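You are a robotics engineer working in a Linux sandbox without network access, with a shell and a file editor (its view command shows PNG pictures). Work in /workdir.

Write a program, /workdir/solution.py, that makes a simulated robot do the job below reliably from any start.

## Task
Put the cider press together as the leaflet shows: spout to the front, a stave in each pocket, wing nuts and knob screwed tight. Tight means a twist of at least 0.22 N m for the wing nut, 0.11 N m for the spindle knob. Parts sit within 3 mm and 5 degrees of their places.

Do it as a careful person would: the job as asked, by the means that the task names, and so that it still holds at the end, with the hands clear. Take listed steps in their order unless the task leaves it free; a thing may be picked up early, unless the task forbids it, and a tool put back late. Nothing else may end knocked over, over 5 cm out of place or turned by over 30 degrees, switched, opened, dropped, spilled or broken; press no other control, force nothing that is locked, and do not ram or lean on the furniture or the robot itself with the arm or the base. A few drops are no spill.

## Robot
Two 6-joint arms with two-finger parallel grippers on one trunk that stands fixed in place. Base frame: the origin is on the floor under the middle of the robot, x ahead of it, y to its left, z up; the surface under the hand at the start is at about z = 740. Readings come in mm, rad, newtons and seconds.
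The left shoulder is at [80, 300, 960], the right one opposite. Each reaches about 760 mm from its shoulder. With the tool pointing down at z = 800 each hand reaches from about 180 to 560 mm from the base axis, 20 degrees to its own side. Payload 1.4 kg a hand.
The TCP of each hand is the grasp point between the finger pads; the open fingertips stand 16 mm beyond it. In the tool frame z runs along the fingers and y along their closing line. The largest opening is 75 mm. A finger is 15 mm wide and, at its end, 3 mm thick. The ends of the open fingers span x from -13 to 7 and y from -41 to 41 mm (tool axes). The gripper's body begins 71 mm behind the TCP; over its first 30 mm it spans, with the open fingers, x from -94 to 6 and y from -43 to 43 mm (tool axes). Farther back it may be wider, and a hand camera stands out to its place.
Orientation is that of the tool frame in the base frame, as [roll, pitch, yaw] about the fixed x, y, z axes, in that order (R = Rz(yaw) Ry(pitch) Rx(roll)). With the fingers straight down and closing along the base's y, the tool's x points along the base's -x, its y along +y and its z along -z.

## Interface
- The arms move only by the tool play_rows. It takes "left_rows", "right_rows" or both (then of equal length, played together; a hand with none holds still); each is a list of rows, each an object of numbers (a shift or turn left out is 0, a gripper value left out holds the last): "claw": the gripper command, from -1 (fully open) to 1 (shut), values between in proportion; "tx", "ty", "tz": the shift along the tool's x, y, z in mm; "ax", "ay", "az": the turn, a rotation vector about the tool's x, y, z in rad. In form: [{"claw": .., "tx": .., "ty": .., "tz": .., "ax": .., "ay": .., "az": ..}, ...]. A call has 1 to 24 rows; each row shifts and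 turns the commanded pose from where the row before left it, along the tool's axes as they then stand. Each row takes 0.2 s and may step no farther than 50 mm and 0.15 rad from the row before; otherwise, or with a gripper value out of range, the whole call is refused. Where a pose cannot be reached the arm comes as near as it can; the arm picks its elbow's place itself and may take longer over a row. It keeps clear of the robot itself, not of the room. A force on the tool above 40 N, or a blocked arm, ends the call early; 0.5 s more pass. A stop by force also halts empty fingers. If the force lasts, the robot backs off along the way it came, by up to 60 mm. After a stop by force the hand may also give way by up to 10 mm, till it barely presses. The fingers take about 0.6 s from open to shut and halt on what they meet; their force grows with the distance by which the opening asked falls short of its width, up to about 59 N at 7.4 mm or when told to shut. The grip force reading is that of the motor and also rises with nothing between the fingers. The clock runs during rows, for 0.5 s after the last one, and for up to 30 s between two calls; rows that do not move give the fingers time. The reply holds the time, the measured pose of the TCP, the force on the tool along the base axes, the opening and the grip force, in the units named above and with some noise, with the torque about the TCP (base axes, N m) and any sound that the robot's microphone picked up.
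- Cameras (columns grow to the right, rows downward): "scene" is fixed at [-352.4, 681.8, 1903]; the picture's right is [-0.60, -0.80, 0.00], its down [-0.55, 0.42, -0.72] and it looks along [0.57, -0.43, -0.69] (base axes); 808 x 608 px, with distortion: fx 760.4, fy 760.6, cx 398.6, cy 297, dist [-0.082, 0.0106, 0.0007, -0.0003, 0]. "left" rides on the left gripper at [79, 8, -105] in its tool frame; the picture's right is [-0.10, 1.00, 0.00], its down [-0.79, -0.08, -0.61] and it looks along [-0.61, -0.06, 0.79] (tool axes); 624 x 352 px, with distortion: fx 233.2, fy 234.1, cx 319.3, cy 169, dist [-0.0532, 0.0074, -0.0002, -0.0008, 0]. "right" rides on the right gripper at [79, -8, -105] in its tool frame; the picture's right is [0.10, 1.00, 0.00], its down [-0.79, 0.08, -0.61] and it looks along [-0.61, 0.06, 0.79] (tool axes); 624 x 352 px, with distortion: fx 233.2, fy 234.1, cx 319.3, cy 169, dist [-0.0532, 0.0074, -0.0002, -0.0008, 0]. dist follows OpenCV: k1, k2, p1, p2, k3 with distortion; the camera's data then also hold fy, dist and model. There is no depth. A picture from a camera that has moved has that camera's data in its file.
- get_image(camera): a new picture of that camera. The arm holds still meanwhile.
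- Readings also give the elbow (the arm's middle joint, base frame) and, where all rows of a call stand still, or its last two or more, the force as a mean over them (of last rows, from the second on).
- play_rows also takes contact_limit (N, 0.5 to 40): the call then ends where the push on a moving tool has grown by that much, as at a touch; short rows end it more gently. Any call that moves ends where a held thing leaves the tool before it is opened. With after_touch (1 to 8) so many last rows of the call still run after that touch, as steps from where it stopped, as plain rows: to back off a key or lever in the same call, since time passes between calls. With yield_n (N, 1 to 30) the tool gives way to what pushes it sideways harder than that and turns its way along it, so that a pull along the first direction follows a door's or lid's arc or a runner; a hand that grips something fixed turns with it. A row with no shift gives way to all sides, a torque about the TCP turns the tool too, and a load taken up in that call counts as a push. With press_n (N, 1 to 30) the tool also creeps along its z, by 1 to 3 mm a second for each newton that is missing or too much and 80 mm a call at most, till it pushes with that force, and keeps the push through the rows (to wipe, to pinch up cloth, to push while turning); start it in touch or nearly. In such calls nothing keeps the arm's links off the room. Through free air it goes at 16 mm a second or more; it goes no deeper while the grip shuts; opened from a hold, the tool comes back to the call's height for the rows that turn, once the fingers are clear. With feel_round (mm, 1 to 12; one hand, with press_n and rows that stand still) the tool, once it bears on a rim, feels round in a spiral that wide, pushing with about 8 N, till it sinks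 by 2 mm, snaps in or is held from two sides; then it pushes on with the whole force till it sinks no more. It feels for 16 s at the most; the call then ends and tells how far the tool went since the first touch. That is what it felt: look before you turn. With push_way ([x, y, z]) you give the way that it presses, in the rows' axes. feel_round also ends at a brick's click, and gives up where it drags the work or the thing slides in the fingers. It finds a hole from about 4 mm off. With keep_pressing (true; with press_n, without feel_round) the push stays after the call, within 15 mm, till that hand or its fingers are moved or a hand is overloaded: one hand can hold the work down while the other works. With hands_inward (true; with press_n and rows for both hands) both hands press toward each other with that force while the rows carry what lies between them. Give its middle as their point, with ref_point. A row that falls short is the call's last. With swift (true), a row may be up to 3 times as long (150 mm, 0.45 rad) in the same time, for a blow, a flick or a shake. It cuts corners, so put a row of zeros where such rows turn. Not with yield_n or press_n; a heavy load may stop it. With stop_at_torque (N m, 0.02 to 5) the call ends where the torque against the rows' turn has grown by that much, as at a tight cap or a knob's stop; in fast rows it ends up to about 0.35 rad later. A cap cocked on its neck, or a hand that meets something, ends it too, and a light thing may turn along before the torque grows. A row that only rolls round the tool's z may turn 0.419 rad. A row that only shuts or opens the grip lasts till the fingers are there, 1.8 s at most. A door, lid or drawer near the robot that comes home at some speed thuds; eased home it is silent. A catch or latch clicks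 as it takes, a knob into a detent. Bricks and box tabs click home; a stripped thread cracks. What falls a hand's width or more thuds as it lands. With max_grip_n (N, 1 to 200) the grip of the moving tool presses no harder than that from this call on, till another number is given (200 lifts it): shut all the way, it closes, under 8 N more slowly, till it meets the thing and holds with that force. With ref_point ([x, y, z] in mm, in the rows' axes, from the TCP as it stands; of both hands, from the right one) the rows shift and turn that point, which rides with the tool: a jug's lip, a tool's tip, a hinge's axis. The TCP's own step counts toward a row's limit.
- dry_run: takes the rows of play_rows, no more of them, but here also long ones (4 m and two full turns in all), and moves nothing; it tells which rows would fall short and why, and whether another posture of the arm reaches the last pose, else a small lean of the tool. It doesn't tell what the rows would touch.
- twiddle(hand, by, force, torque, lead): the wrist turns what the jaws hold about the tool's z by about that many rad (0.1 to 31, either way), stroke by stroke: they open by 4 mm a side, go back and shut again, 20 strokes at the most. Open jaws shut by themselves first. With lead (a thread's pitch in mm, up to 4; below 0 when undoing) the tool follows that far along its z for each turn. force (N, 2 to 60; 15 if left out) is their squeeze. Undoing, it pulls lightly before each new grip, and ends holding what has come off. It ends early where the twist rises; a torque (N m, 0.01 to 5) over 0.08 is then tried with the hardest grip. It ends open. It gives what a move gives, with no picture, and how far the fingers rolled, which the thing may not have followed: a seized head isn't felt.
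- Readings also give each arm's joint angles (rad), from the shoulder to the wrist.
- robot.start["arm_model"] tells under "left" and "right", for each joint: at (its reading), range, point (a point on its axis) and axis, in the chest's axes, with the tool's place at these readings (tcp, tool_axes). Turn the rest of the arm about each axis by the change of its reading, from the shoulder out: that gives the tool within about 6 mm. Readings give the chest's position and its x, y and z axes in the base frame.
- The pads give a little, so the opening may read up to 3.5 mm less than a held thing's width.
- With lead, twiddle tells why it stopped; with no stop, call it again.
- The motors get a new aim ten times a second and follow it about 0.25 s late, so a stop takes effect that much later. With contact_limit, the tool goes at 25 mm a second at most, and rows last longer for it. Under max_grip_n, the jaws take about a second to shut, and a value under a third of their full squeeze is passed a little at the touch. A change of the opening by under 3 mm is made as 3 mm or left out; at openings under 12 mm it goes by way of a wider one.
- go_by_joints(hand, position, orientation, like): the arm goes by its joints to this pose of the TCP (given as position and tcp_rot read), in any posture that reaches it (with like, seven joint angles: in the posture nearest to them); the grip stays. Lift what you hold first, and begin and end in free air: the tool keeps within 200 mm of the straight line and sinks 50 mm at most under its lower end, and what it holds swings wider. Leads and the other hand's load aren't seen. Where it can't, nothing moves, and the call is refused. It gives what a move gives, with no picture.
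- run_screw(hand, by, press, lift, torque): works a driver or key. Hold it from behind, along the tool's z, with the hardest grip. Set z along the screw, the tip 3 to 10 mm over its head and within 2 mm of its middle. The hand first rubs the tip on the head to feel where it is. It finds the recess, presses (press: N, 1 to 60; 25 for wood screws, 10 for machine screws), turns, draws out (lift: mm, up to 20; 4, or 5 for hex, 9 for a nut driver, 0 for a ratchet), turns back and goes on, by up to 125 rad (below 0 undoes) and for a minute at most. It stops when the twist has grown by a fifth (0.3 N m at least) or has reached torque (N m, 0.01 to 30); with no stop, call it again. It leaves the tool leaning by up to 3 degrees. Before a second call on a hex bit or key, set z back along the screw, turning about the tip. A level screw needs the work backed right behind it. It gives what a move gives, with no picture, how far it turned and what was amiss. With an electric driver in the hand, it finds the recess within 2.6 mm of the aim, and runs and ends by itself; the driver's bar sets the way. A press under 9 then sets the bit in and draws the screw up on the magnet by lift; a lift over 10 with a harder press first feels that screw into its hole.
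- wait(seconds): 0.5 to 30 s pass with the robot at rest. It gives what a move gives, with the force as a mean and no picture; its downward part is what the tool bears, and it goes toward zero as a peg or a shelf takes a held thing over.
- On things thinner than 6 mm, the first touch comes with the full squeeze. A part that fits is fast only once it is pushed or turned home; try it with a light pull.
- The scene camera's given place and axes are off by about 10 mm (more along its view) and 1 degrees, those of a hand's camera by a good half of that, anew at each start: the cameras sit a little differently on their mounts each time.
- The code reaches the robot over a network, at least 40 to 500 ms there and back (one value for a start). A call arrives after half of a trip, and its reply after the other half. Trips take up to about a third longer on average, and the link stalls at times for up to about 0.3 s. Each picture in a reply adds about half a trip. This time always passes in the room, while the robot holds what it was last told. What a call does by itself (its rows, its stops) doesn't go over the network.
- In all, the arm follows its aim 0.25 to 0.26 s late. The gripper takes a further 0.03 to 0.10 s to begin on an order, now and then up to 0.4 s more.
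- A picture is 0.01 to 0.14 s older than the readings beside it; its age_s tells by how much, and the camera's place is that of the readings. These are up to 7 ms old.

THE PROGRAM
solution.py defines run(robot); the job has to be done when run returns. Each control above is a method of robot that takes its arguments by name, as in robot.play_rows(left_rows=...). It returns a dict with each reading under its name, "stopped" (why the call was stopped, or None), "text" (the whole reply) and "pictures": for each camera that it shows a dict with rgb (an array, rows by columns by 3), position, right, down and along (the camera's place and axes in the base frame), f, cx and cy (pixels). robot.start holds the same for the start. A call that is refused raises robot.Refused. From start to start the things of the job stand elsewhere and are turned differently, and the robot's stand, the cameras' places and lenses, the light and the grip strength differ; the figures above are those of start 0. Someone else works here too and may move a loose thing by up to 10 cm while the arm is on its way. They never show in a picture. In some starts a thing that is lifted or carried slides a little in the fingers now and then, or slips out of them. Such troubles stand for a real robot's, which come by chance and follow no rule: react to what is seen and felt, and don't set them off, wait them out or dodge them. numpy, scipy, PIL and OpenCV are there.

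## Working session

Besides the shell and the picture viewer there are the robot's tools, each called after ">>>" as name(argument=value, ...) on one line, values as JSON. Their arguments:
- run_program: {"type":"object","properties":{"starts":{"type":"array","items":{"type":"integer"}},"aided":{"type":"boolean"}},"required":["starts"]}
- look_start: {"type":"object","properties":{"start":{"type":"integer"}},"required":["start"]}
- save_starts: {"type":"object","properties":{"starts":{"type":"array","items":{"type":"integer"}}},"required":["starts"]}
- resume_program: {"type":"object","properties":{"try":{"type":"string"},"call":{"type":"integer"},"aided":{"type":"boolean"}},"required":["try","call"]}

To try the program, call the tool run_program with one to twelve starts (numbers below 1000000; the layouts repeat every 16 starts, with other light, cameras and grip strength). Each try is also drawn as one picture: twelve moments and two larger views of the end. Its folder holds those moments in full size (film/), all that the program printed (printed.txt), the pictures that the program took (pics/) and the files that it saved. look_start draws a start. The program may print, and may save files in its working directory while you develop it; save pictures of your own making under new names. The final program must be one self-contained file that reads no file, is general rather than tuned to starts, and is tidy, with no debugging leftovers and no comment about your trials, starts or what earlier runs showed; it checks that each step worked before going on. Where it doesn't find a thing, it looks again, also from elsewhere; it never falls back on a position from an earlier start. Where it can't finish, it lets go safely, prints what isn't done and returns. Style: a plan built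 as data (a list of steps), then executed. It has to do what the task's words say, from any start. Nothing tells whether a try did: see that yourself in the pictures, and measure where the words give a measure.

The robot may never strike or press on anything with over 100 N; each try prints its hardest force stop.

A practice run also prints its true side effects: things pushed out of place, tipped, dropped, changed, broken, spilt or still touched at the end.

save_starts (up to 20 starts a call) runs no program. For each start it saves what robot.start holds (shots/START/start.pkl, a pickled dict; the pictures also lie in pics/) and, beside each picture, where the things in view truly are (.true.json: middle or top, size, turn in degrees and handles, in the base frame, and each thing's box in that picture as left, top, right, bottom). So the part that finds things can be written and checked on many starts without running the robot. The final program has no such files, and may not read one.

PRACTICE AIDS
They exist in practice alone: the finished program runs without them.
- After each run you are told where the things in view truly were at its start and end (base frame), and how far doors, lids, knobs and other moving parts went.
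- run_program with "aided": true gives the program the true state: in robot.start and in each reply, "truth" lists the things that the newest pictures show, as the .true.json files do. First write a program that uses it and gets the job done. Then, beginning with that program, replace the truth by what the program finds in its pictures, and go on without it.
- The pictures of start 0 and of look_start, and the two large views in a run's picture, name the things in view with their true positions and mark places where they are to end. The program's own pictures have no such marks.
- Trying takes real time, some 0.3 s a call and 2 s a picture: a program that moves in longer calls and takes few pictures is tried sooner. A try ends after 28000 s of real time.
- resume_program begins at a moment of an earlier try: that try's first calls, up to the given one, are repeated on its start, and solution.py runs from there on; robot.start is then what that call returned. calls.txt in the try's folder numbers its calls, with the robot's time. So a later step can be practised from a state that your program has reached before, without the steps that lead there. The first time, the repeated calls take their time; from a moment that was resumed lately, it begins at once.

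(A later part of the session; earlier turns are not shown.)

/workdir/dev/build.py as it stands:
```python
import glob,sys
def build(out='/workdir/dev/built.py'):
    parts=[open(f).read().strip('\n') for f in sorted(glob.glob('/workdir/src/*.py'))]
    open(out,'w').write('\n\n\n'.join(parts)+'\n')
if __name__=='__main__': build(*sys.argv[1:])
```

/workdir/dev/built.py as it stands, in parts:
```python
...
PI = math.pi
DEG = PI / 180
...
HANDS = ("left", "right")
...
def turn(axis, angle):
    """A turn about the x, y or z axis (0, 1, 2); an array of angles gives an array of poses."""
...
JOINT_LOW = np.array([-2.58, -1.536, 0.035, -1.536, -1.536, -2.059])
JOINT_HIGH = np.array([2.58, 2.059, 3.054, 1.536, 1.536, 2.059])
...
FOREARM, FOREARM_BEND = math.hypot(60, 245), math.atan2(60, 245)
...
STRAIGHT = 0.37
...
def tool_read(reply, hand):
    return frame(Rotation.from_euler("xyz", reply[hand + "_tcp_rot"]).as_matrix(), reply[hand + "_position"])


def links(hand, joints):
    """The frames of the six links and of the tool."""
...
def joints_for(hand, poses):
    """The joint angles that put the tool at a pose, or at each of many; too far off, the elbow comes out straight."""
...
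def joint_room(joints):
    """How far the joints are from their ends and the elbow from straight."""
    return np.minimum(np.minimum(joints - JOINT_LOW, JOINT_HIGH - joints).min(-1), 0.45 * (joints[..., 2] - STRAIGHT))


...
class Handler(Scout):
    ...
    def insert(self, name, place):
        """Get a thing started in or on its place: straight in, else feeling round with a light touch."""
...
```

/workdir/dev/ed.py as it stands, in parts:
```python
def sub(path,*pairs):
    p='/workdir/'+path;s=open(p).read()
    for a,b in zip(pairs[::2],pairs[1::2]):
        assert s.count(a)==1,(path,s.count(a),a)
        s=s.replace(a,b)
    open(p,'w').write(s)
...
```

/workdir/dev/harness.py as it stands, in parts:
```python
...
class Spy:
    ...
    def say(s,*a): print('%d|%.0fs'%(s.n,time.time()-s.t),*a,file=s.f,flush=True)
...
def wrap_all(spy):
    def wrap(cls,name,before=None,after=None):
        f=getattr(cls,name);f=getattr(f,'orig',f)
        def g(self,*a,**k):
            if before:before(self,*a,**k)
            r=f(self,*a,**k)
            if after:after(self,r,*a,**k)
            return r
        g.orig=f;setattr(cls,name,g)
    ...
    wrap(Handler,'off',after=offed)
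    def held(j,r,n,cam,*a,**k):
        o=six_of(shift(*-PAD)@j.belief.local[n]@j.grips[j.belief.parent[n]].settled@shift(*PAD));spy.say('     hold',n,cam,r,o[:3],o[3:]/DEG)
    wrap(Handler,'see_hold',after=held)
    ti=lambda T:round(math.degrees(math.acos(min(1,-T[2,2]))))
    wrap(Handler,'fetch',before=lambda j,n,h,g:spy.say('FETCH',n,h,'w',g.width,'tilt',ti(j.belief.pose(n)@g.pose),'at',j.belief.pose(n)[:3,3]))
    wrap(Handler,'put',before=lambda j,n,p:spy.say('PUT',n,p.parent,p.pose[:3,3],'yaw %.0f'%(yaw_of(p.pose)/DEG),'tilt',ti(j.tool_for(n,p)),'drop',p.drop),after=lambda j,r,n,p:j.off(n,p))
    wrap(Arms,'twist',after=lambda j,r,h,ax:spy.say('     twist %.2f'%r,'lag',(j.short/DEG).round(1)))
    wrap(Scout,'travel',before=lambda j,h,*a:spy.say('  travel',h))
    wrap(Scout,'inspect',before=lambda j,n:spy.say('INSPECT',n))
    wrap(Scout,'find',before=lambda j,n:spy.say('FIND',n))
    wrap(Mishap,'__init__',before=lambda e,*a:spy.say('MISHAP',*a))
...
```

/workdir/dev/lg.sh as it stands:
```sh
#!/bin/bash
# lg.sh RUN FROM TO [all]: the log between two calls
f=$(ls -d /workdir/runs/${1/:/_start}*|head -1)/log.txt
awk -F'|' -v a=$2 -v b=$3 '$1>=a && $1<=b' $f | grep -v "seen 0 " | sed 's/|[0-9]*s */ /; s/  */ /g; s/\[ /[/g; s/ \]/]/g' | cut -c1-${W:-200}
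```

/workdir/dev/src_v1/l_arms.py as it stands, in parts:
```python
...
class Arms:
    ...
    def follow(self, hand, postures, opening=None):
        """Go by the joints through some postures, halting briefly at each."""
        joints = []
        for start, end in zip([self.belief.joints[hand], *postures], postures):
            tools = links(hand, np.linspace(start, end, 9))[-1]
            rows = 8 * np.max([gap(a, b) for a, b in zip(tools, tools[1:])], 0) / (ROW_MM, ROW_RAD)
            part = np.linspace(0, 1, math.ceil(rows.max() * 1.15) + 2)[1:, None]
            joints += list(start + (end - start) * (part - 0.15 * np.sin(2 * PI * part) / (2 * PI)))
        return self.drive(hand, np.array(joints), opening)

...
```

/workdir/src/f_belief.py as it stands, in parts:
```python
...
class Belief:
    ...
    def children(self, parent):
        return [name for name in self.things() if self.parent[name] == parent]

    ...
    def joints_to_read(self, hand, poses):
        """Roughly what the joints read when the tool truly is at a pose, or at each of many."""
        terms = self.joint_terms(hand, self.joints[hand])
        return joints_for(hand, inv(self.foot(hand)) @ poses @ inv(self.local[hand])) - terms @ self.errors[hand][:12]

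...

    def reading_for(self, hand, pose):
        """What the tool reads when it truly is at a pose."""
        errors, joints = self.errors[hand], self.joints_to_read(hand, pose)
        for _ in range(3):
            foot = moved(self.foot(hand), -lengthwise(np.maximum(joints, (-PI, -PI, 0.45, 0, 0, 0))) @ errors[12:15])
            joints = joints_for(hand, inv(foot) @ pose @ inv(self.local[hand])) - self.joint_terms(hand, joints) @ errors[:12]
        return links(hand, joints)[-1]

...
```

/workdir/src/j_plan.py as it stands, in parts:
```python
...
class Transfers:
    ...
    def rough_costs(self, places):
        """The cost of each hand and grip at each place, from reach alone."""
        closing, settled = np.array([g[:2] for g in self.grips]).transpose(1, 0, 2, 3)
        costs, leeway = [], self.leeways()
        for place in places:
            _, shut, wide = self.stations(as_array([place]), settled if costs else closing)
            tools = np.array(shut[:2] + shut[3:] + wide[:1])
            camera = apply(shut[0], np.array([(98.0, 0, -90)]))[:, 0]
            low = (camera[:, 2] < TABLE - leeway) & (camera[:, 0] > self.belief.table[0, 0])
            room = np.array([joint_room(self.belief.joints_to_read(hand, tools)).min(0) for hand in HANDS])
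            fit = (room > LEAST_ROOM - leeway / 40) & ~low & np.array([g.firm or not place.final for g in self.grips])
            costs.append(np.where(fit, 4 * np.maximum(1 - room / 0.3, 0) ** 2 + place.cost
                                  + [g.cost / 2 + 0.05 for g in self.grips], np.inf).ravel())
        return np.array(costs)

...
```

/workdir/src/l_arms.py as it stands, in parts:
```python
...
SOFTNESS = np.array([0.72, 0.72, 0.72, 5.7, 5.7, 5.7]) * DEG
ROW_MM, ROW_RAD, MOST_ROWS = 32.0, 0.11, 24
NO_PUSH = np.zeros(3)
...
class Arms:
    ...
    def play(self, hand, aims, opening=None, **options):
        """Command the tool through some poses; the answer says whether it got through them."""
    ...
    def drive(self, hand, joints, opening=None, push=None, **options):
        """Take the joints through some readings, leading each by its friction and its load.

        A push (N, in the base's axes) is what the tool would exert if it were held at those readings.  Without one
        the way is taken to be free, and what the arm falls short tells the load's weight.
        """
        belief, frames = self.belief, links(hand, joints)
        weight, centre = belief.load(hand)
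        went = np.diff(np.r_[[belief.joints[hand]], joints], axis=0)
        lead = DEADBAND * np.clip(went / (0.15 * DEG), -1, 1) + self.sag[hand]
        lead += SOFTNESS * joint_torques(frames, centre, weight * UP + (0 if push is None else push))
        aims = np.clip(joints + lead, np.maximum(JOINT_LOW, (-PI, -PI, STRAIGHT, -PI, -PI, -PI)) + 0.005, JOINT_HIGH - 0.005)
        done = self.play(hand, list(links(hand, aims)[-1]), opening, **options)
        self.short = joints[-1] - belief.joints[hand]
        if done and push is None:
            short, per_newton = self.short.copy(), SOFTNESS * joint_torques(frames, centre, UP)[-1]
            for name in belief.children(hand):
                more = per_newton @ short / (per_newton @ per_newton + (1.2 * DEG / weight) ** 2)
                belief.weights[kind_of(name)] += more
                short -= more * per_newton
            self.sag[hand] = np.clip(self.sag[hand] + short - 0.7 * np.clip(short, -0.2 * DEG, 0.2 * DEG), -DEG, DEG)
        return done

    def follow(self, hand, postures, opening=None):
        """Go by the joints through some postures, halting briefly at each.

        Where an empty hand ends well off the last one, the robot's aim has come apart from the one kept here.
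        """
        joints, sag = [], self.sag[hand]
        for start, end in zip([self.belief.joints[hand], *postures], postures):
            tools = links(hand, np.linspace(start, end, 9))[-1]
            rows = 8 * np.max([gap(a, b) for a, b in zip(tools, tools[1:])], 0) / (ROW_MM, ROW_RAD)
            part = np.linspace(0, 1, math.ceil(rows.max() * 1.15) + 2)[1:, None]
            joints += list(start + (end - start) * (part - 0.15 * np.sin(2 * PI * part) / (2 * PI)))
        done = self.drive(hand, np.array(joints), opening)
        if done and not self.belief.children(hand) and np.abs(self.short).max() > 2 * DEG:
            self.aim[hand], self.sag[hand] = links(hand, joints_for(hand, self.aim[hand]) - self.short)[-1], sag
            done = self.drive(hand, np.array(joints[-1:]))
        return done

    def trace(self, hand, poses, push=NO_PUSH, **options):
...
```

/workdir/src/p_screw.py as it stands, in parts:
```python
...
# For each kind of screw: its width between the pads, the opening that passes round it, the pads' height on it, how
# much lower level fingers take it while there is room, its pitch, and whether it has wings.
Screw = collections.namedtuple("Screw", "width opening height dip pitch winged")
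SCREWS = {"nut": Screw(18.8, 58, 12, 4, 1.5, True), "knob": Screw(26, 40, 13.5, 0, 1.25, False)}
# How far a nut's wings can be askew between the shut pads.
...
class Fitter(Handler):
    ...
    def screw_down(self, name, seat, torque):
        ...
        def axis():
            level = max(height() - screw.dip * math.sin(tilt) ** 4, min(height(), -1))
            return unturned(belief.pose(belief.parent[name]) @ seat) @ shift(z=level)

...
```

```bash
cd /workdir; cat > /tmp/e5.py <<'E'
import sys;sys.path.insert(0,'dev')
from ed import *
sub('src/l_arms.py',
'''        aims = np.clip(joints + lead, np.maximum(JOINT_LOW, (-PI, -PI, STRAIGHT, -PI, -PI, -PI)) + 0.005, JOINT_HIGH - 0.005)
        done = self.play(hand, list(links(hand, aims)[-1]), opening, **options)
''','''        aims = list(links(hand, np.clip(joints + lead, *COMMANDED))[-1])
        settling = min(round(np.abs(went[-1]).max() / 0.025), 3)
        done = self.play(hand, aims + aims[-1:] * settling, opening, **options)
''',
'''ROW_MM, ROW_RAD, MOST_ROWS''','''COMMANDED = np.r_[JOINT_LOW[:2], STRAIGHT, JOINT_LOW[3:]] + 0.005, JOINT_HIGH - 0.005
ROW_MM, ROW_RAD, MOST_ROWS''',
'''        Where an empty hand ends well off the last one, the robot's aim has come apart from the one kept here.
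''','''        Where an empty hand stays well off the last one, the robot's aim has come apart from the one kept here.
''',
'''        joints, sag = [], self.sag[hand]
''','''        joints = []
''',
'''        if done and not self.belief.children(hand) and np.abs(self.short).max() > 2 * DEG:
            self.aim[hand], self.sag[hand] = links(hand, joints_for(hand, self.aim[hand]) - self.short)[-1], sag
            done = self.drive(hand, np.array(joints[-1:]))
        return done
''','''        for anew in (False, True):
            if done and not self.belief.children(hand) and np.abs(self.short).max() > 0.9 * DEG:
                if anew:
                    self.aim[hand], self.sag[hand] = tool_read(self.reply, hand), np.zeros(6)
                done = self.drive(hand, np.array(joints[-1:] * 3))
        return done
''')
sub('src/f_belief.py','''    def reading_for(self, hand, pose):''','''    def spare_reach(self, hand, joints):
        """How much farther than at such readings an arm could truly reach."""
        bend = joints[..., 2] - FOREARM_BEND
        along = (turn(2, joints[..., 0]) @ turn(1, joints[..., 1] + bend / 2))[..., :3, 2]
        return 514 - 516 * np.cos(bend / 2) - 0.42 * np.maximum(along @ self.errors[hand][12:15], 0)

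    def reading_for(self, hand, pose):''')
sub('src/j_plan.py','''            room = np.array([joint_room(self.belief.joints_to_read(hand, tools)).min(0) for hand in HANDS])
''','''            joints = [self.belief.joints_to_read(hand, tools) for hand in HANDS]
            room = joint_room(np.array(joints)).min(1)
            spare = np.array([self.belief.spare_reach(hand, each[0]) for hand, each in zip(HANDS, joints)])
            strain = 4 * np.maximum(1 - room / 0.3, 0) ** 2 + (4 + 8 * place.final) * np.maximum(1 - spare / 9, 0) ** 2
''','''            costs.append(np.where(fit, 4 * np.maximum(1 - room / 0.3, 0) ** 2 + place.cost
                                  + [g.cost / 2 + 0.05 for g in self.grips], np.inf).ravel())
''','''            costs.append(np.where(fit, strain + place.cost + [g.cost / 2 + 0.05 for g in self.grips], np.inf).ravel())
''')
sub('src/p_screw.py','screw.dip * math.sin(tilt) ** 4','screw.dip','''# much lower level fingers take it while there is room, its pitch, and whether it has wings.''','''# much lower they take it while there is room, its pitch, and whether it has wings.''','Screw(18.8, 58, 12, 4, 1.5, True)','Screw(18.8, 58, 12, 3, 1.5, True)')
sub('dev/harness.py','''    wrap(Scout,'travel',''','''    wrap(Arms,'follow',after=lambda j,r,h,*a:spy.say('     lag',j.short/DEG,'sag',j.sag[h]/DEG))
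    wrap(Scout,'travel',''')
E
python /tmp/e5.py; python dev/build.py; ulimit -v 2500000; export OMP_NUM_THREADS=1; (timeout 560 python dev/t18.py 5 4 2 > /tmp/a.txt 2>&1 &); timeout 560 python dev/t18.py 7 13 14; sleep 15; cat /tmp/a.txt
```

```text
7:  yo:lw34t36c2/40>> pa:lw3t40c4 5:lw10t0c7@-80 4:lw10t10c6d4@-40 3:lw32t15c2@80 2:lw10t5c5@40 1:lw10t20c2@0 9:lw10t40c1@-120 8:lw10t40c1@120 7:lw10t30c1@-160 6:lw10t20c2@160 ho:lw14t15c5 pl:lw30t15c1 yo:lw34t40c2 wa:lw25t35c9 wa:rw25t40c10 nu:lw45t8c5/85~l155 nu:lw10t2c48/33> nu:rw45t30c32/93>> nu:lw45t35c4~l185 wh:lw7t35c5 kn:rw26t45c7~l150 191s
13:  yo:lw7t59c9>> pa:rw3t40c5 1:lw32t35c3@-40 4:lw10t60c10@0 5:lw10t30c9d14@40 2:lw10t60c7@-80 3:lw10t60c6@80 6:lw10t40c1@-120 7:lw32t15c2@160 8:lw10t35c4@120 9:lw10t20c2@-160 ho:lw14t30c6 pl:lw30t60c1 yo:lw27t50c16 wa:lw25t25c5 wa:rw25t35c6 nu:lw45t6c6/80~l150 nu:lw45t29c8/65~r140 wh:rw33t45c8 kn:rw26t45c21> kn:lw26t45c4~l130 85s
14:  yo:lw10t45c5>> pa:lw3t20c3 9:lw10t60c7@-80 5:lw10t20c8d8@-40 4:lw32t5c3@80 3:lw10t10c5d4@40 2:lw10t20c2@0 1:lw10t35c5@-120 8:lw10t40c1@120 7:lw10t35c1@-160 6:lw10t20c2@160 ho:lw14t0c4 pl:lw30t40c1 yo:lw27t25c8 wa:lw25t25c6 wa:rw25t40c9 nu:lw45t20c2~l170 nu:lw45t2c5/85~l150 wh:lw7t40c6 kn:rw26t0c18> kn:lw26t40c4~l145 102s
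5:  yo:lw7t76c14/80> pa:rw3t0c19> pa:lw3t45c7 2:lw32t55c10@40 4:lw32t45c12d12@0 3:lw32t45c13d12@-40 5:lw10t65c5@80 1:lw10t70c3@-80 9:lw32t20c2@160 8:lw10t35c4@120 7:lw10t40c1@-120 6:lw10t25c3@-160 ho:lw14t45c10 pl:lw30t80c11 yo:lw27t60c8 wa:lw25t35c6 wa:lw25t50c7 nu:lw45t40c3~l135 nu:rw45t1c6/95~r115 [drag r t35 90] wh:rw33t45c23> wh:lw33t45c6 kn:rw26t45c21> kn:lw26t55c4~l115 74s
4:  yo:rw10t62c8/65>> pa:rw3t25c3 1:rw32t40c2@0 2:rw32t40c11d12@40 6:rw32t60c12d14@-40 5:lw10t55c7@80 3:lw32t30c2@160 4:lw10t45c5@120 7:lw10t70c3@-80 8:lw10t40c1@-120 9:lw10t30c3@-160 [drag l t40 90] ho:lw14t40c6 pl:lw30t45c1 yo:rw7t60c32> yo:rw34t50c4 wa:rw25t25c6 wa:lw25t35c6 nu:rw45t30c2~r150 nu:rw45t6c7/95~l140 wh:rw7t35c5 kn:rw26t45c4~r130 86s
2:  yo:rw22t50c8>> pa:rw3t25c5 5:lw32t30c2@-40 4:lw32t20c4@40 9:lw10t55c7@0 8:lw10t60c6@80 7:lw10t60c6@-80 3:lw10t40c1@-120 2:lw32t15c2@160 1:lw10t35c3@120 6:lw10t20c2@-160 ho:lw14t40c6 pl:lw30t55c1 yo:lw27t50c10 wa:lw25t25c5 wa:rw25t25c5 nu:lw45t30c2~l150 nu:lw45t8c5/85~r155 wh:rw33t40c6 kn:rw26t45c4~l135 80s
```

```bash
cd /workdir; cat solution.py; cp -r src dev/src_v2; df -h /workdir | tail -1; du -sh runs
```

```text
import sys;sys.path.insert(0,'/workdir/dev')
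from harness import *
def run(robot): whole(robot)
/dev/vda        252G  5.8G   76G   8% /
4.0G	runs
```

>>> run_program(starts=[114,116,117,119,120,121,124,125,126,129])

```text
start 114: the program ran to its end; ended at 2569 s after 1006 calls; force stops 0; side effects: none; picture: runs/045_start114/film.png
truly, at the start (base frame, mm): juice pan middle [380.0, -336.0, 752.0], turned 90.0 degrees; oak stave middle [357.0, 417.0, 796.0], turned -83.0 degrees; oak stave middle [361.0, 383.0, 796.0], turned -83.0 degrees; oak stave middle [365.0, 350.0, 796.0], turned -83.0 degrees; oak stave middle [369.0, 316.0, 796.0], turned -83.0 degrees; oak stave middle [373.0, 282.0, 796.0], turned -83.0 degrees; oak stave middle [424.0, 408.0, 796.0], turned -83.0 degrees; oak stave middle [429.0, 375.0, 796.0], turned -83.0 degrees; oak stave middle [433.0, 341.0, 796.0], turned -83.0 degrees; oak stave middle [437.0, 307.0, 796.0], turned -83.0 degrees; basket hoop middle [671.0, 331.0, 750.0], turned 19.0 degrees; pressing plate middle [670.0, 528.0, 790.0], turned -148.0 degrees; press yoke middle [612.0, 74.0, 801.0], turned 57.0 degrees; post washer middle [358.0, 112.0, 755.0], turned -80.0 degrees; post washer middle [367.0, 61.0, 755.0], turned -80.0 degrees; hand wheel middle [627.0, -199.0, 746.0], turned -62.0 degrees
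truly, at the end (base frame, mm): juice pan middle [483.0, 51.0, 778.0], turned -91.0 degrees; oak stave middle [538.0, 87.0, 820.0], turned 39.0 degrees; oak stave middle [538.0, 15.0, 820.0], turned 138.0 degrees; oak stave middle [443.0, 71.0, 820.0], turned 160.0 degrees; oak stave middle [467.0, 100.0, 820.0], turned -60.0 degrees; oak stave middle [467.0, 4.0, 820.0], turned -121.0 degrees; oak stave middle [551.0, 50.0, 820.0], turned 180.0 degrees; oak stave middle [506.0, 106.0, 820.0], turned -101.0 degrees; oak stave middle [504.0, -3.0, 820.0], turned -81.0 degrees; oak stave middle [443.0, 33.0, 820.0], turned -161.0 degrees; basket hoop middle [497.0, 53.0, 863.0], turned -54.0 degrees; pressing plate middle [496.0, 51.0, 838.0], turned 145.0 degrees; press yoke middle [494.0, 49.0, 949.0], turned 90.0 degrees; post washer middle [496.0, 152.0, 943.0], turned 163.0 degrees; post washer middle [495.0, -52.0, 943.0], turned -57.0 degrees; hand wheel middle [495.0, 49.0, 984.0], turned 4.0 degrees
step 0 pan done: call 69 (49 calls, 285 s)
step 1 stave done: call 103 (34 calls, 247 s)
step 2 stave done: call 137 (34 calls, 214 s)
step 3 stave done: call 171 (34 calls, 200 s)
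step 4 stave done: call 202 (31 calls, 192 s)
step 5 stave done: call 231 (29 calls, 193 s)
step 6 stave done: call 257 (26 calls, 137 s)
step 7 stave done: call 289 (32 calls, 160 s)
step 8 stave done: call 321 (32 calls, 192 s)
step 9 stave done: call 348 (27 calls, 153 s)
hoop: the hoop has slipped out of the fingers
step 10 hoop done: call 394 (46 calls, 288 s)
plate: the plate does not sit right
step 11 plate done: call 454 (60 calls, 315 s)
step 12 yoke done: call 482 (28 calls, 153 s)
step 13 washer done: call 504 (22 calls, 149 s)
step 14 washer done: call 527 (23 calls, 147 s)
step 15 nut done: call 664 (137 calls, 890 s)
step 16 nut done: call 795 (131 calls, 917 s)
step 17 wheel done: call 824 (29 calls, 144 s)
step 18 knob done: call 1005 (181 calls, 1463 s)

start 116: the simulator could not run this start; take another

start 117: the program ran to its end; ended at 3419 s after 1371 calls; force stops 0; side effects: none; picture: runs/045_start117/film.png
truly, at the start (base frame, mm): juice pan middle [506.0, -291.0, 752.0], turned -73.0 degrees; oak stave middle [440.0, 420.0, 796.0], turned -82.0 degrees; oak stave middle [445.0, 386.0, 796.0], turned -82.0 degrees; oak stave middle [450.0, 352.0, 796.0], turned -82.0 degrees; oak stave middle [455.0, 319.0, 796.0], turned -82.0 degrees; oak stave middle [460.0, 285.0, 796.0], turned -82.0 degrees; oak stave middle [507.0, 412.0, 796.0], turned -82.0 degrees; oak stave middle [512.0, 379.0, 796.0], turned -82.0 degrees; oak stave middle [517.0, 345.0, 796.0], turned -82.0 degrees; oak stave middle [522.0, 312.0, 796.0], turned -82.0 degrees; basket hoop middle [747.0, 327.0, 750.0], turned -85.0 degrees; pressing plate middle [801.0, 493.0, 790.0], turned -81.0 degrees; press yoke middle [754.0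, 185.0, 792.0], turned 176.0 degrees; post washer middle [452.0, 77.0, 755.0], turned -81.0 degrees; post washer middle [460.0, 26.0, 755.0], turned -81.0 degrees; hand wheel middle [732.0, -147.0, 746.0], turned -62.0 degrees
truly, at the end (base frame, mm): juice pan middle [582.0, 101.0, 778.0], turned -90.0 degrees; oak stave middle [605.0, 156.0, 820.0], turned -100.0 degrees; oak stave middle [637.0, 65.0, 820.0], turned 139.0 degrees; oak stave middle [650.0, 100.0, 820.0], turned 0.0 degrees; oak stave middle [637.0, 136.0, 820.0], turned 40.0 degrees; oak stave middle [604.0, 46.0, 820.0], turned -80.0 degrees; oak stave middle [542.0, 120.0, 820.0], turned 159.0 degrees; oak stave middle [566.0, 149.0, 820.0], turned -60.0 degrees; oak stave middle [567.0, 53.0, 820.0], turned -120.0 degrees; oak stave middle [543.0, 82.0, 820.0], turned -160.0 degrees; basket hoop middle [595.0, 103.0, 863.0], turned -73.0 degrees; pressing plate middle [596.0, 99.0, 838.0], turned 131.0 degrees; press yoke middle [595.0, 99.0, 949.0], turned 90.0 degrees; post washer middle [595.0, 203.0, 943.0], turned -85.0 degrees; post washer middle [595.0, -2.0, 943.0], turned 135.0 degrees; hand wheel middle [596.0, 100.0, 984.0], turned 0.0 degrees
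pan: the fingers closed to 13.1 mm on the yoke
pan: the pan is not where it was
step 0 pan done: call 140 (122 calls, 816 s)
step 1 stave done: call 169 (29 calls, 202 s)
step 2 stave done: call 197 (28 calls, 173 s)
step 3 stave done: call 227 (30 calls, 192 s)
step 4 stave done: call 256 (29 calls, 161 s)
step 5 stave done: call 285 (29 calls, 152 s)
step 6 stave done: call 313 (28 calls, 148 s)
step 7 stave done: call 342 (29 calls, 244 s)
step 8 stave done: call 365 (23 calls, 112 s)
step 9 stave done: call 390 (25 calls, 128 s)
step 10 hoop done: call 437 (47 calls, 289 s)
step 11 plate done: call 488 (51 calls, 270 s)
yoke: the yoke has slipped out of the fingers
step 12 yoke done: call 537 (49 calls, 310 s)
step 13 washer done: call 562 (25 calls, 194 s)
step 14 washer done: call 590 (28 calls, 208 s)
step 15 nut done: call 764 (174 calls, 1030 s)
nut: the fingers closed to 34.2 mm on the nut 1
nut: the fingers closed to 33.9 mm on the nut 1
step 16 nut done: call 1065 (301 calls, 1665 s)
step 17 wheel done: call 1141 (76 calls, 406 s)
step 18 knob done: call 1370 (229 calls, 1746 s)

start 119: the program ran to its end; ended at 1420 s after 556 calls; force stops 0; side effects: none; picture: runs/045_start119/film.png
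truly, at the start (base frame, mm): juice pan middle [347.0, -266.0, 752.0], turned -104.0 degrees; oak stave middle [308.0, 471.0, 796.0], turned -88.0 degrees; oak stave middle [309.0, 437.0, 796.0], turned -88.0 degrees; oak stave middle [311.0, 403.0, 796.0], turned -88.0 degrees; oak stave middle [312.0, 369.0, 796.0], turned -88.0 degrees; oak stave middle [313.0, 335.0, 796.0], turned -88.0 degrees; oak stave middle [375.0, 456.0, 796.0], turned -88.0 degrees; oak stave middle [376.0, 422.0, 796.0], turned -88.0 degrees; oak stave middle [377.0, 388.0, 796.0], turned -88.0 degrees; oak stave middle [378.0, 354.0, 796.0], turned -88.0 degrees; basket hoop middle [518.0, 473.0, 750.0], turned 175.0 degrees; pressing plate middle [348.0, 632.0, 790.0], turned 144.0 degrees; press yoke middle [619.0, 162.0, 792.0], turned 31.0 degrees; post washer middle [320.0, 178.0, 755.0], turned -86.0 degrees; post washer middle [324.0, 126.0, 755.0], turned -86.0 degrees; hand wheel middle [556.0, -53.0, 746.0], turned -88.0 degrees
truly, at the end (base frame, mm): juice pan middle [432.0, 150.0, 778.0], turned -90.0 degrees; oak stave middle [454.0, 95.0, 820.0], turned -80.0 degrees; oak stave middle [487.0, 113.0, 820.0], turned -40.0 degrees; oak stave middle [454.0, 205.0, 820.0], turned 80.0 degrees; oak stave middle [487.0, 186.0, 820.0], turned -140.0 degrees; oak stave middle [500.0, 150.0, 820.0], turned 180.0 degrees; oak stave middle [417.0, 103.0, 820.0], turned -120.0 degrees; oak stave middle [416.0, 198.0, 820.0], turned -60.0 degrees; oak stave middle [392.0, 131.0, 820.0], turned -160.0 degrees; oak stave middle [392.0, 169.0, 820.0], turned -21.0 degrees; basket hoop middle [444.0, 150.0, 863.0], turned -135.0 degrees; pressing plate middle [445.0, 148.0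, 838.0], turned 39.0 degrees; press yoke middle [444.0, 151.0, 949.0], turned -90.0 degrees; post washer middle [412.0, 60.0, 767.0], turned -116.0 degrees; post washer middle [324.0, 126.0, 755.0], turned -86.0 degrees; hand wheel middle [556.0, -53.0, 746.0], turned -88.0 degrees
pan: the pan has shifted in the fingers
step 0 pan done: call 93 (74 calls, 466 s)
step 1 stave done: call 119 (26 calls, 222 s)
step 2 stave done: call 151 (32 calls, 170 s)
step 3 stave done: call 181 (30 calls, 199 s)
step 4 stave done: call 207 (26 calls, 129 s)
step 5 stave done: call 233 (26 calls, 152 s)
step 6 stave done: call 263 (30 calls, 156 s)
step 7 stave done: call 286 (23 calls, 91 s)
step 8 stave done: call 313 (27 calls, 116 s)
step 9 stave done: call 339 (26 calls, 138 s)
step 10 hoop done: call 366 (27 calls, 177 s)
step 11 plate done: call 400 (34 calls, 188 s)
step 12 yoke done: call 432 (32 calls, 156 s)
washer: the washer 1 has shifted in the fingers
washer: the washer 1 has shifted in the fingers
washer: the washer 1 has shifted in the fingers
washer: the washer 1 has shifted in the fingers
washer: the washer 1 has shifted in the fingers
washer: the washer 1 has shifted in the fingers
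washer: the washer 1 is beside its place
washer: the washer 1 has shifted in the fingers
washer: the washer 1 has shifted in the fingers
washer: the washer 1 has shifted in the fingers
step 13 MISHAP the washer is not in its place

start 120: the simulator could not run this start; take another

start 121: the program ran to its end; ended at 2674 s after 1120 calls; force stops 1, the hardest at 40 N; side effects: none; picture: runs/045_start121/film.png
truly, at the start (base frame, mm): juice pan middle [430.0, -311.0, 752.0], turned -63.0 degrees; oak stave middle [438.0, 326.0, 796.0], turned -112.0 degrees; oak stave middle [426.0, 294.0, 796.0], turned -112.0 degrees; oak stave middle [413.0, 262.0, 796.0], turned -112.0 degrees; oak stave middle [400.0, 231.0, 796.0], turned -112.0 degrees; oak stave middle [388.0, 199.0, 796.0], turned -112.0 degrees; oak stave middle [493.0, 285.0, 796.0], turned -112.0 degrees; oak stave middle [481.0, 254.0, 796.0], turned -112.0 degrees; oak stave middle [468.0, 222.0, 796.0], turned -112.0 degrees; oak stave middle [455.0, 191.0, 796.0], turned -112.0 degrees; basket hoop middle [674.0, 211.0, 750.0], turned 104.0 degrees; pressing plate middle [538.0, 463.0, 790.0], turned 80.0 degrees; press yoke middle [686.0, -20.0, 797.0], turned 33.0 degrees; post washer middle [390.0, 14.0, 755.0], turned -65.0 degrees; post washer middle [412.0, -33.0, 755.0], turned -65.0 degrees; hand wheel middle [660.0, -205.0, 746.0], turned 90.0 degrees
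truly, at the end (base frame, mm): juice pan middle [533.0, 1.0, 778.0], turned -90.0 degrees; oak stave middle [516.0, -47.0, 820.0], turned -120.0 degrees; oak stave middle [555.0, 56.0, 820.0], turned -101.0 degrees; oak stave middle [588.0, 37.0, 820.0], turned -140.0 degrees; oak stave middle [554.0, -55.0, 820.0], turned -80.0 degrees; oak stave middle [601.0, 0.0, 820.0], turned 180.0 degrees; oak stave middle [588.0, -36.0, 820.0], turned 139.0 degrees; oak stave middle [492.0, -18.0, 820.0], turned -160.0 degrees; oak stave middle [517.0, 50.0, 820.0], turned -60.0 degrees; oak stave middle [492.0, 20.0, 820.0], turned 159.0 degrees; basket hoop middle [546.0, 1.0, 862.0], turned 28.0 degrees; pressing plate middle [546.0, 1.0, 838.0], turned 27.0 degrees; press yoke middle [546.0, 1.0, 949.0], turned 90.0 degrees; post washer middle [545.0, -102.0, 943.0], turned -74.0 degrees; post washer middle [546.0, 102.0, 943.0], turned -112.0 degrees; hand wheel middle [545.0, 0.0, 984.0], turned 89.0 degrees
step 0 pan done: call 82 (63 calls, 409 s)
step 1 stave done: call 111 (29 calls, 165 s)
stave: the stave 9 does not sit right
stave: the hand has no room at the stave 9
stave: no grip takes the stave 9 to its place
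stave: no grip takes the stave 9 to its place
stave: no grip takes the stave 9 to its place
step 2 stave done: call 171 (60 calls, 390 s)
step 3 stave done: call 196 (25 calls, 141 s)
step 4 stave done: call 227 (31 calls, 165 s)
step 5 stave done: call 255 (28 calls, 143 s)
step 6 stave done: call 284 (29 calls, 149 s)
step 7 stave done: call 308 (24 calls, 98 s)
step 8 stave done: call 334 (26 calls, 150 s)
stave: the left arm was stopped on its way: None
step 9 stave done: call 372 (38 calls, 222 s)
step 10 hoop done: call 397 (25 calls, 172 s)
plate: the plate does not sit right
step 11 plate done: call 467 (70 calls, 368 s)
step 12 yoke done: call 496 (29 calls, 129 s)
step 13 washer done: call 518 (22 calls, 125 s)
step 14 washer done: call 543 (25 calls, 153 s)
step 15 nut done: call 743 (200 calls, 993 s)
step 16 nut done: call 912 (169 calls, 1063 s)
wheel: the wheel is not where it was
step 17 wheel done: call 950 (38 calls, 233 s)
step 18 knob done: call 1119 (169 calls, 1296 s)

start 124: the simulator could not run this start; take another

start 125: the program ran to its end; ended at 1742 s after 658 calls; force stops 0; side effects: none; picture: runs/045_start125/film.png
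truly, at the start (base frame, mm): juice pan middle [434.0, -297.0, 752.0], turned 103.0 degrees; oak stave middle [437.0, 374.0, 796.0], turned -102.0 degrees; oak stave middle [430.0, 341.0, 796.0], turned -102.0 degrees; oak stave middle [423.0, 308.0, 796.0], turned -102.0 degrees; oak stave middle [416.0, 274.0, 796.0], turned -102.0 degrees; oak stave middle [409.0, 241.0, 796.0], turned -102.0 degrees; oak stave middle [498.0, 344.0, 796.0], turned -102.0 degrees; oak stave middle [491.0, 311.0, 796.0], turned -102.0 degrees; oak stave middle [484.0, 278.0, 796.0], turned -102.0 degrees; oak stave middle [477.0, 244.0, 796.0], turned -102.0 degrees; basket hoop middle [649.0, 268.0, 750.0], turned -121.0 degrees; pressing plate middle [756.0, 448.0, 790.0], turned 23.0 degrees; press yoke middle [672.0, 22.0, 797.0], turned 14.0 degrees; post washer middle [407.0, 32.0, 755.0], turned -73.0 degrees; post washer middle [422.0, -18.0, 755.0], turned -73.0 degrees; hand wheel middle [648.0, -191.0, 746.0], turned -92.0 degrees
truly, at the end (base frame, mm): juice pan middle [532.0, 49.0, 778.0], turned -90.0 degrees; oak stave middle [492.0, 69.0, 820.0], turned 161.0 degrees; oak stave middle [554.0, -7.0, 820.0], turned -81.0 degrees; oak stave middle [588.0, 85.0, 820.0], turned -140.0 degrees; oak stave middle [554.0, 104.0, 820.0], turned -100.0 degrees; oak stave middle [601.0, 49.0, 820.0], turned 180.0 degrees; oak stave middle [588.0, 13.0, 820.0], turned 139.0 degrees; oak stave middle [492.0, 30.0, 820.0], turned -161.0 degrees; oak stave middle [517.0, 1.0, 820.0], turned -121.0 degrees; oak stave middle [517.0, 98.0, 820.0], turned -61.0 degrees; basket hoop middle [545.0, 49.0, 862.0], turned -109.0 degrees; pressing plate middle [545.0, 47.0, 838.0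], turned 54.0 degrees; press yoke middle [544.0, 51.0, 949.0], turned 90.0 degrees; hand wheel middle [648.0, -191.0, 746.0], turned -92.0 degrees; wing nut middle [472.0, -118.0, 749.0], turned -85.0 degrees; spindle knob middle [678.0, -307.0, 751.0], turned -156.0 degrees
pan: the fingers closed to 9.6 mm on the yoke
step 0 pan done: call 89 (71 calls, 393 s)
step 1 stave done: call 119 (30 calls, 147 s)
step 2 stave done: call 145 (26 calls, 167 s)
step 3 stave done: call 170 (25 calls, 127 s)
step 4 stave done: call 201 (31 calls, 150 s)
step 5 stave done: call 229 (28 calls, 191 s)
step 6 stave done: call 257 (28 calls, 160 s)
step 7 stave done: call 286 (29 calls, 137 s)
step 8 stave done: call 309 (23 calls, 84 s)
step 9 stave done: call 337 (28 calls, 119 s)
step 10 hoop done: call 366 (29 calls, 167 s)
plate: the plate does not sit right
step 11 plate done: call 461 (95 calls, 604 s)
yoke: the fingers closed to 0.0 mm on the yoke
yoke: the left arm was stopped on its way: stopped in row 21 (left hand): the arm was blocked; the commanded pose is now the measured one
yoke: the left arm was stopped on its way: stopped in row 9 (left hand): the arm was blocked; the commanded pose is now the measured one
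yoke: the left arm was stopped on its way: stopped in row 15 (left hand): the arm was blocked; the commanded pose is now the measured one
yoke: the left arm was stopped on its way: stopped in row 8 (left hand): the arm was blocked; the commanded pose is now the measured one
yoke: the left arm was stopped on its way: stopped in row 9 (left hand): the arm was blocked; the commanded pose is now the measured one
yoke: the left arm was stopped on its way: stopped in row 9 (left hand): the arm was blocked; the commanded pose is now the measured one
yoke: the yoke has moved
yoke: the yoke does not go in
yoke: the yoke does not go in
step 12 MISHAP the yoke is not in its place

start 126: the program ran to its end; ended at 2592 s after 960 calls; force stops 1, the hardest at 40 N; side effects: none; picture: runs/045_start126/film.png
truly, at the start (base frame, mm): juice pan middle [363.0, -155.0, 752.0], turned -86.0 degrees; oak stave middle [302.0, 498.0, 796.0], turned -82.0 degrees; oak stave middle [307.0, 464.0, 796.0], turned -82.0 degrees; oak stave middle [311.0, 431.0, 796.0], turned -82.0 degrees; oak stave middle [316.0, 397.0, 796.0], turned -82.0 degrees; oak stave middle [321.0, 363.0, 796.0], turned -82.0 degrees; oak stave middle [370.0, 490.0, 796.0], turned -82.0 degrees; oak stave middle [374.0, 457.0, 796.0], turned -82.0 degrees; oak stave middle [379.0, 423.0, 796.0], turned -82.0 degrees; oak stave middle [384.0, 389.0, 796.0], turned -82.0 degrees; basket hoop middle [586.0, 355.0, 750.0], turned -82.0 degrees; pressing plate middle [616.0, 531.0, 790.0], turned 24.0 degrees; press yoke middle [579.0, 130.0, 797.0], turned 22.0 degrees; post washer middle [310.0, 182.0, 755.0], turned -81.0 degrees; post washer middle [318.0, 131.0, 755.0], turned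 -81.0 degrees; hand wheel middle [551.0, -82.0, 746.0], turned -91.0 degrees
truly, at the end (base frame, mm): juice pan middle [434.0, 150.0, 778.0], turned -90.0 degrees; oak stave middle [456.0, 204.0, 820.0], turned 80.0 degrees; oak stave middle [502.0, 149.0, 820.0], turned 180.0 degrees; oak stave middle [419.0, 102.0, 820.0], turned -120.0 degrees; oak stave middle [419.0, 197.0, 820.0], turned -60.0 degrees; oak stave middle [456.0, 94.0, 820.0], turned -80.0 degrees; oak stave middle [394.0, 131.0, 820.0], turned -160.0 degrees; oak stave middle [395.0, 168.0, 820.0], turned -20.0 degrees; basket hoop middle [449.0, 148.0, 863.0], turned -59.0 degrees; pressing plate middle [447.0, 149.0, 838.0], turned 25.0 degrees; press yoke middle [444.0, 150.0, 949.0], turned 90.0 degrees; post washer middle [444.0, 252.0, 943.0], turned -98.0 degrees; post washer middle [446.0, 48.0, 943.0], turned 97.0 degrees; hand wheel middle [444.0, 150.0, 984.0], turned -90.0 degrees; wing nut middle [445.0, 252.0, 956.0], turned -110.0 degrees; wing nut middle [445.0, 48.0, 956.0], turned 36.0 degrees
step 0 pan done: call 69 (51 calls, 308 s)
step 1 stave done: call 98 (29 calls, 234 s)
step 2 stave done: call 130 (32 calls, 262 s)
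step 3 stave done: call 163 (33 calls, 181 s)
step 4 stave done: call 189 (26 calls, 138 s)
step 5 stave done: call 215 (26 calls, 184 s)
step 6 stave done: call 243 (28 calls, 156 s)
step 7 stave done: call 270 (27 calls, 127 s)
step 8 stave done: call 298 (28 calls, 134 s)
step 9 stave done: call 326 (28 calls, 153 s)
hoop: the hoop is not where it was
step 10 hoop done: call 367 (41 calls, 279 s)
step 11 plate done: call 398 (31 calls, 154 s)
step 12 yoke done: call 426 (28 calls, 146 s)
step 13 washer done: call 453 (27 calls, 171 s)
step 14 washer done: call 481 (28 calls, 208 s)
nut: the nut 2 has slipped out of the fingers
nut: the nut 2 is nowhere to be seen
step 15 nut done: call 654 (173 calls, 1168 s)
step 16 nut done: call 779 (125 calls, 831 s)
step 17 wheel done: call 808 (29 calls, 129 s)
step 18 knob done: call 959 (151 calls, 1288 s)

start 129: the simulator could not run this start; take another
```

```bash
cd /workdir; W=150 dev/lg.sh 045:119 432 500 | grep -vE "(ok|NO) sup|lag" | cut -c1-120 | head -75
```

```text
432 wait 0 {'seconds': 0.5} l [442.4 172.3 986.8] F[0.9 -0.1 0.1] T[0.04, 0.0, 0.0] w47.9 r [319.4 123.3 1049.2] F[-0.4 
432 CHECKPOINT 13 
432 FETCH washer 1 left w 25 tilt 40 at [319.4 183.8 754.]
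433 play 24 r [315.6 -335.4 1087.] F[1.9 0. 1.6] T[0.0, -0.04, 0.03] w74.9
434 play 4 r [293.3 -350.6 1087.3] F[-0.5 0.7 -1.3] T[0.01, 0.0, 0.04] w74.9
434 travel left
435 play 24 l [298.5 170.8 939.3] F[4.3 -2.3 0.8] T[-0.01, 0.08, -0.07] w33.7
436 play 20 l [301.2 146.1 819.1] F[-0.5 0. 1.] T[0.01, 0.01, 0.01] w33.7
438 play 5 l [309.1 155. 790.3] F[0.2 -0.5 0.5] T[-0.04, 0.04, 0.01] w33.7
440 play 4 l [315. 163.6 769.4] F[-1.4 0.6 1.7] T[0.0, 0.04, 0.0] w33.7
441 play 1 l [314.6 162.5 769.8] F[0.5 0.7 -1.3] T[0.0, -0.03, -0.02] w33.7
442 play 1 l [315. 162.4 770.6] F[-0.2 0.3 -0.1] T[0.01, 0.02, 0.0] w24.8
443 play 4 l [317.4 161.2 790.4] F[-0.8 -0.9 -0.6] T[-0.03, 0.0, -0.03] w24.8
444 hold washer 1 left True [0.8 -0. -0.2] [0.4 0.2 -0.2]
444 PUT washer 1 base [0. -102. 208.6] yaw 60 tilt 40 drop 7
444 travel left
445 play 24 l [359.9 69.8 950.7] F[-0.7 0.6 -1.9] T[0.01, -0.06, 0.0] w24.8
446 play 13 l [443. 49.8 998.] F[-0.5 -0.1 -0.5] T[-0.01, 0.02, 0.01] w24.8
447 hold washer 1 left True [-0.2 -0.2 0.1] [-0.6 0. 0.6]
448 play 3 l [443.8 48.8 980.1] F[0.1 0.1 0.1] T[0.04, 0.02, 0.01] w24.8
449 hold washer 1 left True [-0.3 -0.2 0.2] [-0.7 0.1 0.7]
450 play 22 r [330.1 46.8 1009.8] F[-0.3 -1. 1.2] T[-0.03, 0.05, -0.03] w74.9
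451 hold washer 1 right True [-12.1 -0.3 21.] [-4.4 -1.7 3.8]
451 MISHAP the washer 1 has shifted in the fingers
452 play 4 l [444.3 48.2 998.8] F[0.1 0.1 -0.8] T[-0.03, -0.03, 0.03] w24.8
453 hold washer 1 left True [-13.4 -1.6 22.] [-5.3 -0.5 3.6]
453 PUT washer 1 base [0. 102. 206.6] yaw 150 tilt 40 drop 5
453 travel left
454 play 24 l [414.7 243.8 1010.7] F[4.4 -0.4 1.3] T[-0.09, -0.07, 0.0] w24.8
455 play 2 l [414.9 244.2 1010.6] F[0.4 -0.2 -0.4] T[-0.05, -0.01, -0.02] w24.8
456 hold washer 1 left True [0.4 0.1 -0.4] [-0.3 -0. -0.3]
457 play 4 l [416.3 245.2 990.1] F[0.6 1. -0.2] T[-0.02, -0.01, 0.01] w24.8
458 hold washer 1 left True [0.6 0.1 -0.6] [-0.4 0. -0.5]
459 play 15 r [522.1 132.6 1024.7] F[-2.6 -2.6 -0.2] T[0.0, -0.07, -0.02] w74.9
460 play 3 r [522.1 133.5 1027.1] F[-0.9 -0.7 0.] T[0.03, -0.03, -0.02] w74.9
461 hold washer 1 right True [7.1 0.3 20.1] [0.7 1. -0.9]
461 MISHAP the washer 1 has shifted in the fingers
462 play 5 l [415.9 246.2 1017.3] F[-0.9 0.3 -1.3] T[-0.01, -0.03, -0.03] w24.8
463 hold washer 1 left False [7.1 0.3 20.1] [0.7 1.1 -0.9]
463 PUT washer 1 base [0. 102. 206.6] yaw 90 tilt 41 drop 5
463 travel left
464 play 20 l [423.6 285.1 1024.4] F[-0.6 -0.5 0.2] T[0.01, -0.02, 0.02] w24.8
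465 hold washer 1 left False [-0. -0. 0.] [-0. 0. 0.]
466 play 4 l [421.1 285.5 1004.8] F[2.7 1.1 1.] T[0.02, 0.05, 0.02] w24.8
467 hold washer 1 left False [-0. 0. 0.] [0. 0. -0.]
468 play 16 r [343.7 231.4 1025.9] F[-1.1 -0.9 1.1] T[-0.02, -0.01, 0.04] w74.9
469 hold washer 1 right True [-33.3 -0.1 -5.2] [-0.3 -3.1 1.4]
469 MISHAP the washer 1 has shifted in the fingers
470 play 4 l [422. 285.8 1025.9] F[-0.7 -0.6 -1.9] T[0.02, 0.02, -0.01] w24.8
471 hold washer 1 left False [-33.3 -0.1 -5.2] [-0.3 -3.1 1.4]
471 PUT washer 1 base [0. -102. 206.6] yaw 135 tilt 38 drop 5
472 play 24 r [391.2 -255.5 1094.4] F[3.6 1.1 2.9] T[0.0, 0.03, -0.02] w74.9
473 play 9 r [295.4 -349.7 1086.9] F[0.8 0. 0.9] T[-0.01, 0.01, -0.02] w74.9
473 travel left
474 play 21 l [380.4 40.7 1007.] F[0.7 0. -0.4] T[0.01, 0.06, -0.01] w24.8
475 hold washer 1 left True [-3. 1.8 3.2] [5.2 20.6 3.1]
475 MISHAP the washer 1 has shifted in the fingers
476 play 4 l [381.8 41.1 1026.2] F[0.1 0.5 -0.5] T[-0.01, 0.0, -0.05] w24.8
477 hold washer 1 left True [-2.7 1.2 5.1] [6.4 20.3 2.1]
477 PUT washer 1 base [0. 102. 206.6] yaw 75 tilt 58 drop 5
477 travel left
478 play 24 l [411.7 314.3 995.6] F[0.2 0.4 -0.6] T[0.01, 0.02, 0.04] w24.8
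479 play 2 l [411.7 314.3 995.6] F[0.2 -0.4 0.1] T[0.0, 0.02, 0.0] w24.8
480 hold washer 1 left True [0.3 0.3 -0.9] [0.1 0.3 0.4]
481 play 4 l [411.3 311.9 978.4] F[0.2 0. 0.2] T[0.03, 0.02, -0.02] w24.8
482 hold washer 1 left True [0.9 0.5 -2.2] [0.3 0.4 0.8]
483 play 24 r [425.2 86.6 1084.4] F[-4.1 -5.3 -2.8] T[-0.01, 0.0, 0.06] w74.9
484 play 12 r [338.5 261.7 1026.4] F[-1.5 -2.1 -0.4] T[-0.01, 0.01, 0.01] w74.9
485 hold washer 1 right True [-4. 0.3 -4.8] [2.6 4.4 -3.4]
485 MISHAP the washer 1 has shifted in the fingers
486 play 4 l [411.2 311.6 997.9] F[0.3 -0.4 -1.1] T[-0.02, -0.02, 0.01] w24.8
487 hold washer 1 left True [-2.8 0.4 -4.5] [2.2 3.1 -3.5]
487 PUT washer 1 base [0. -102. 206.6] yaw 120 tilt 61 drop 5
488 play 24 r [419.7 -220.9 1099.8] F[1. 0.4 1.5] T[0.01, 0.0, 0.04] w74.9
489 play 12 r [294.8 -349.6 1088.] F[1. 0.2 0.5] T[-0.04, -0.01, 0.02] w74.9
```

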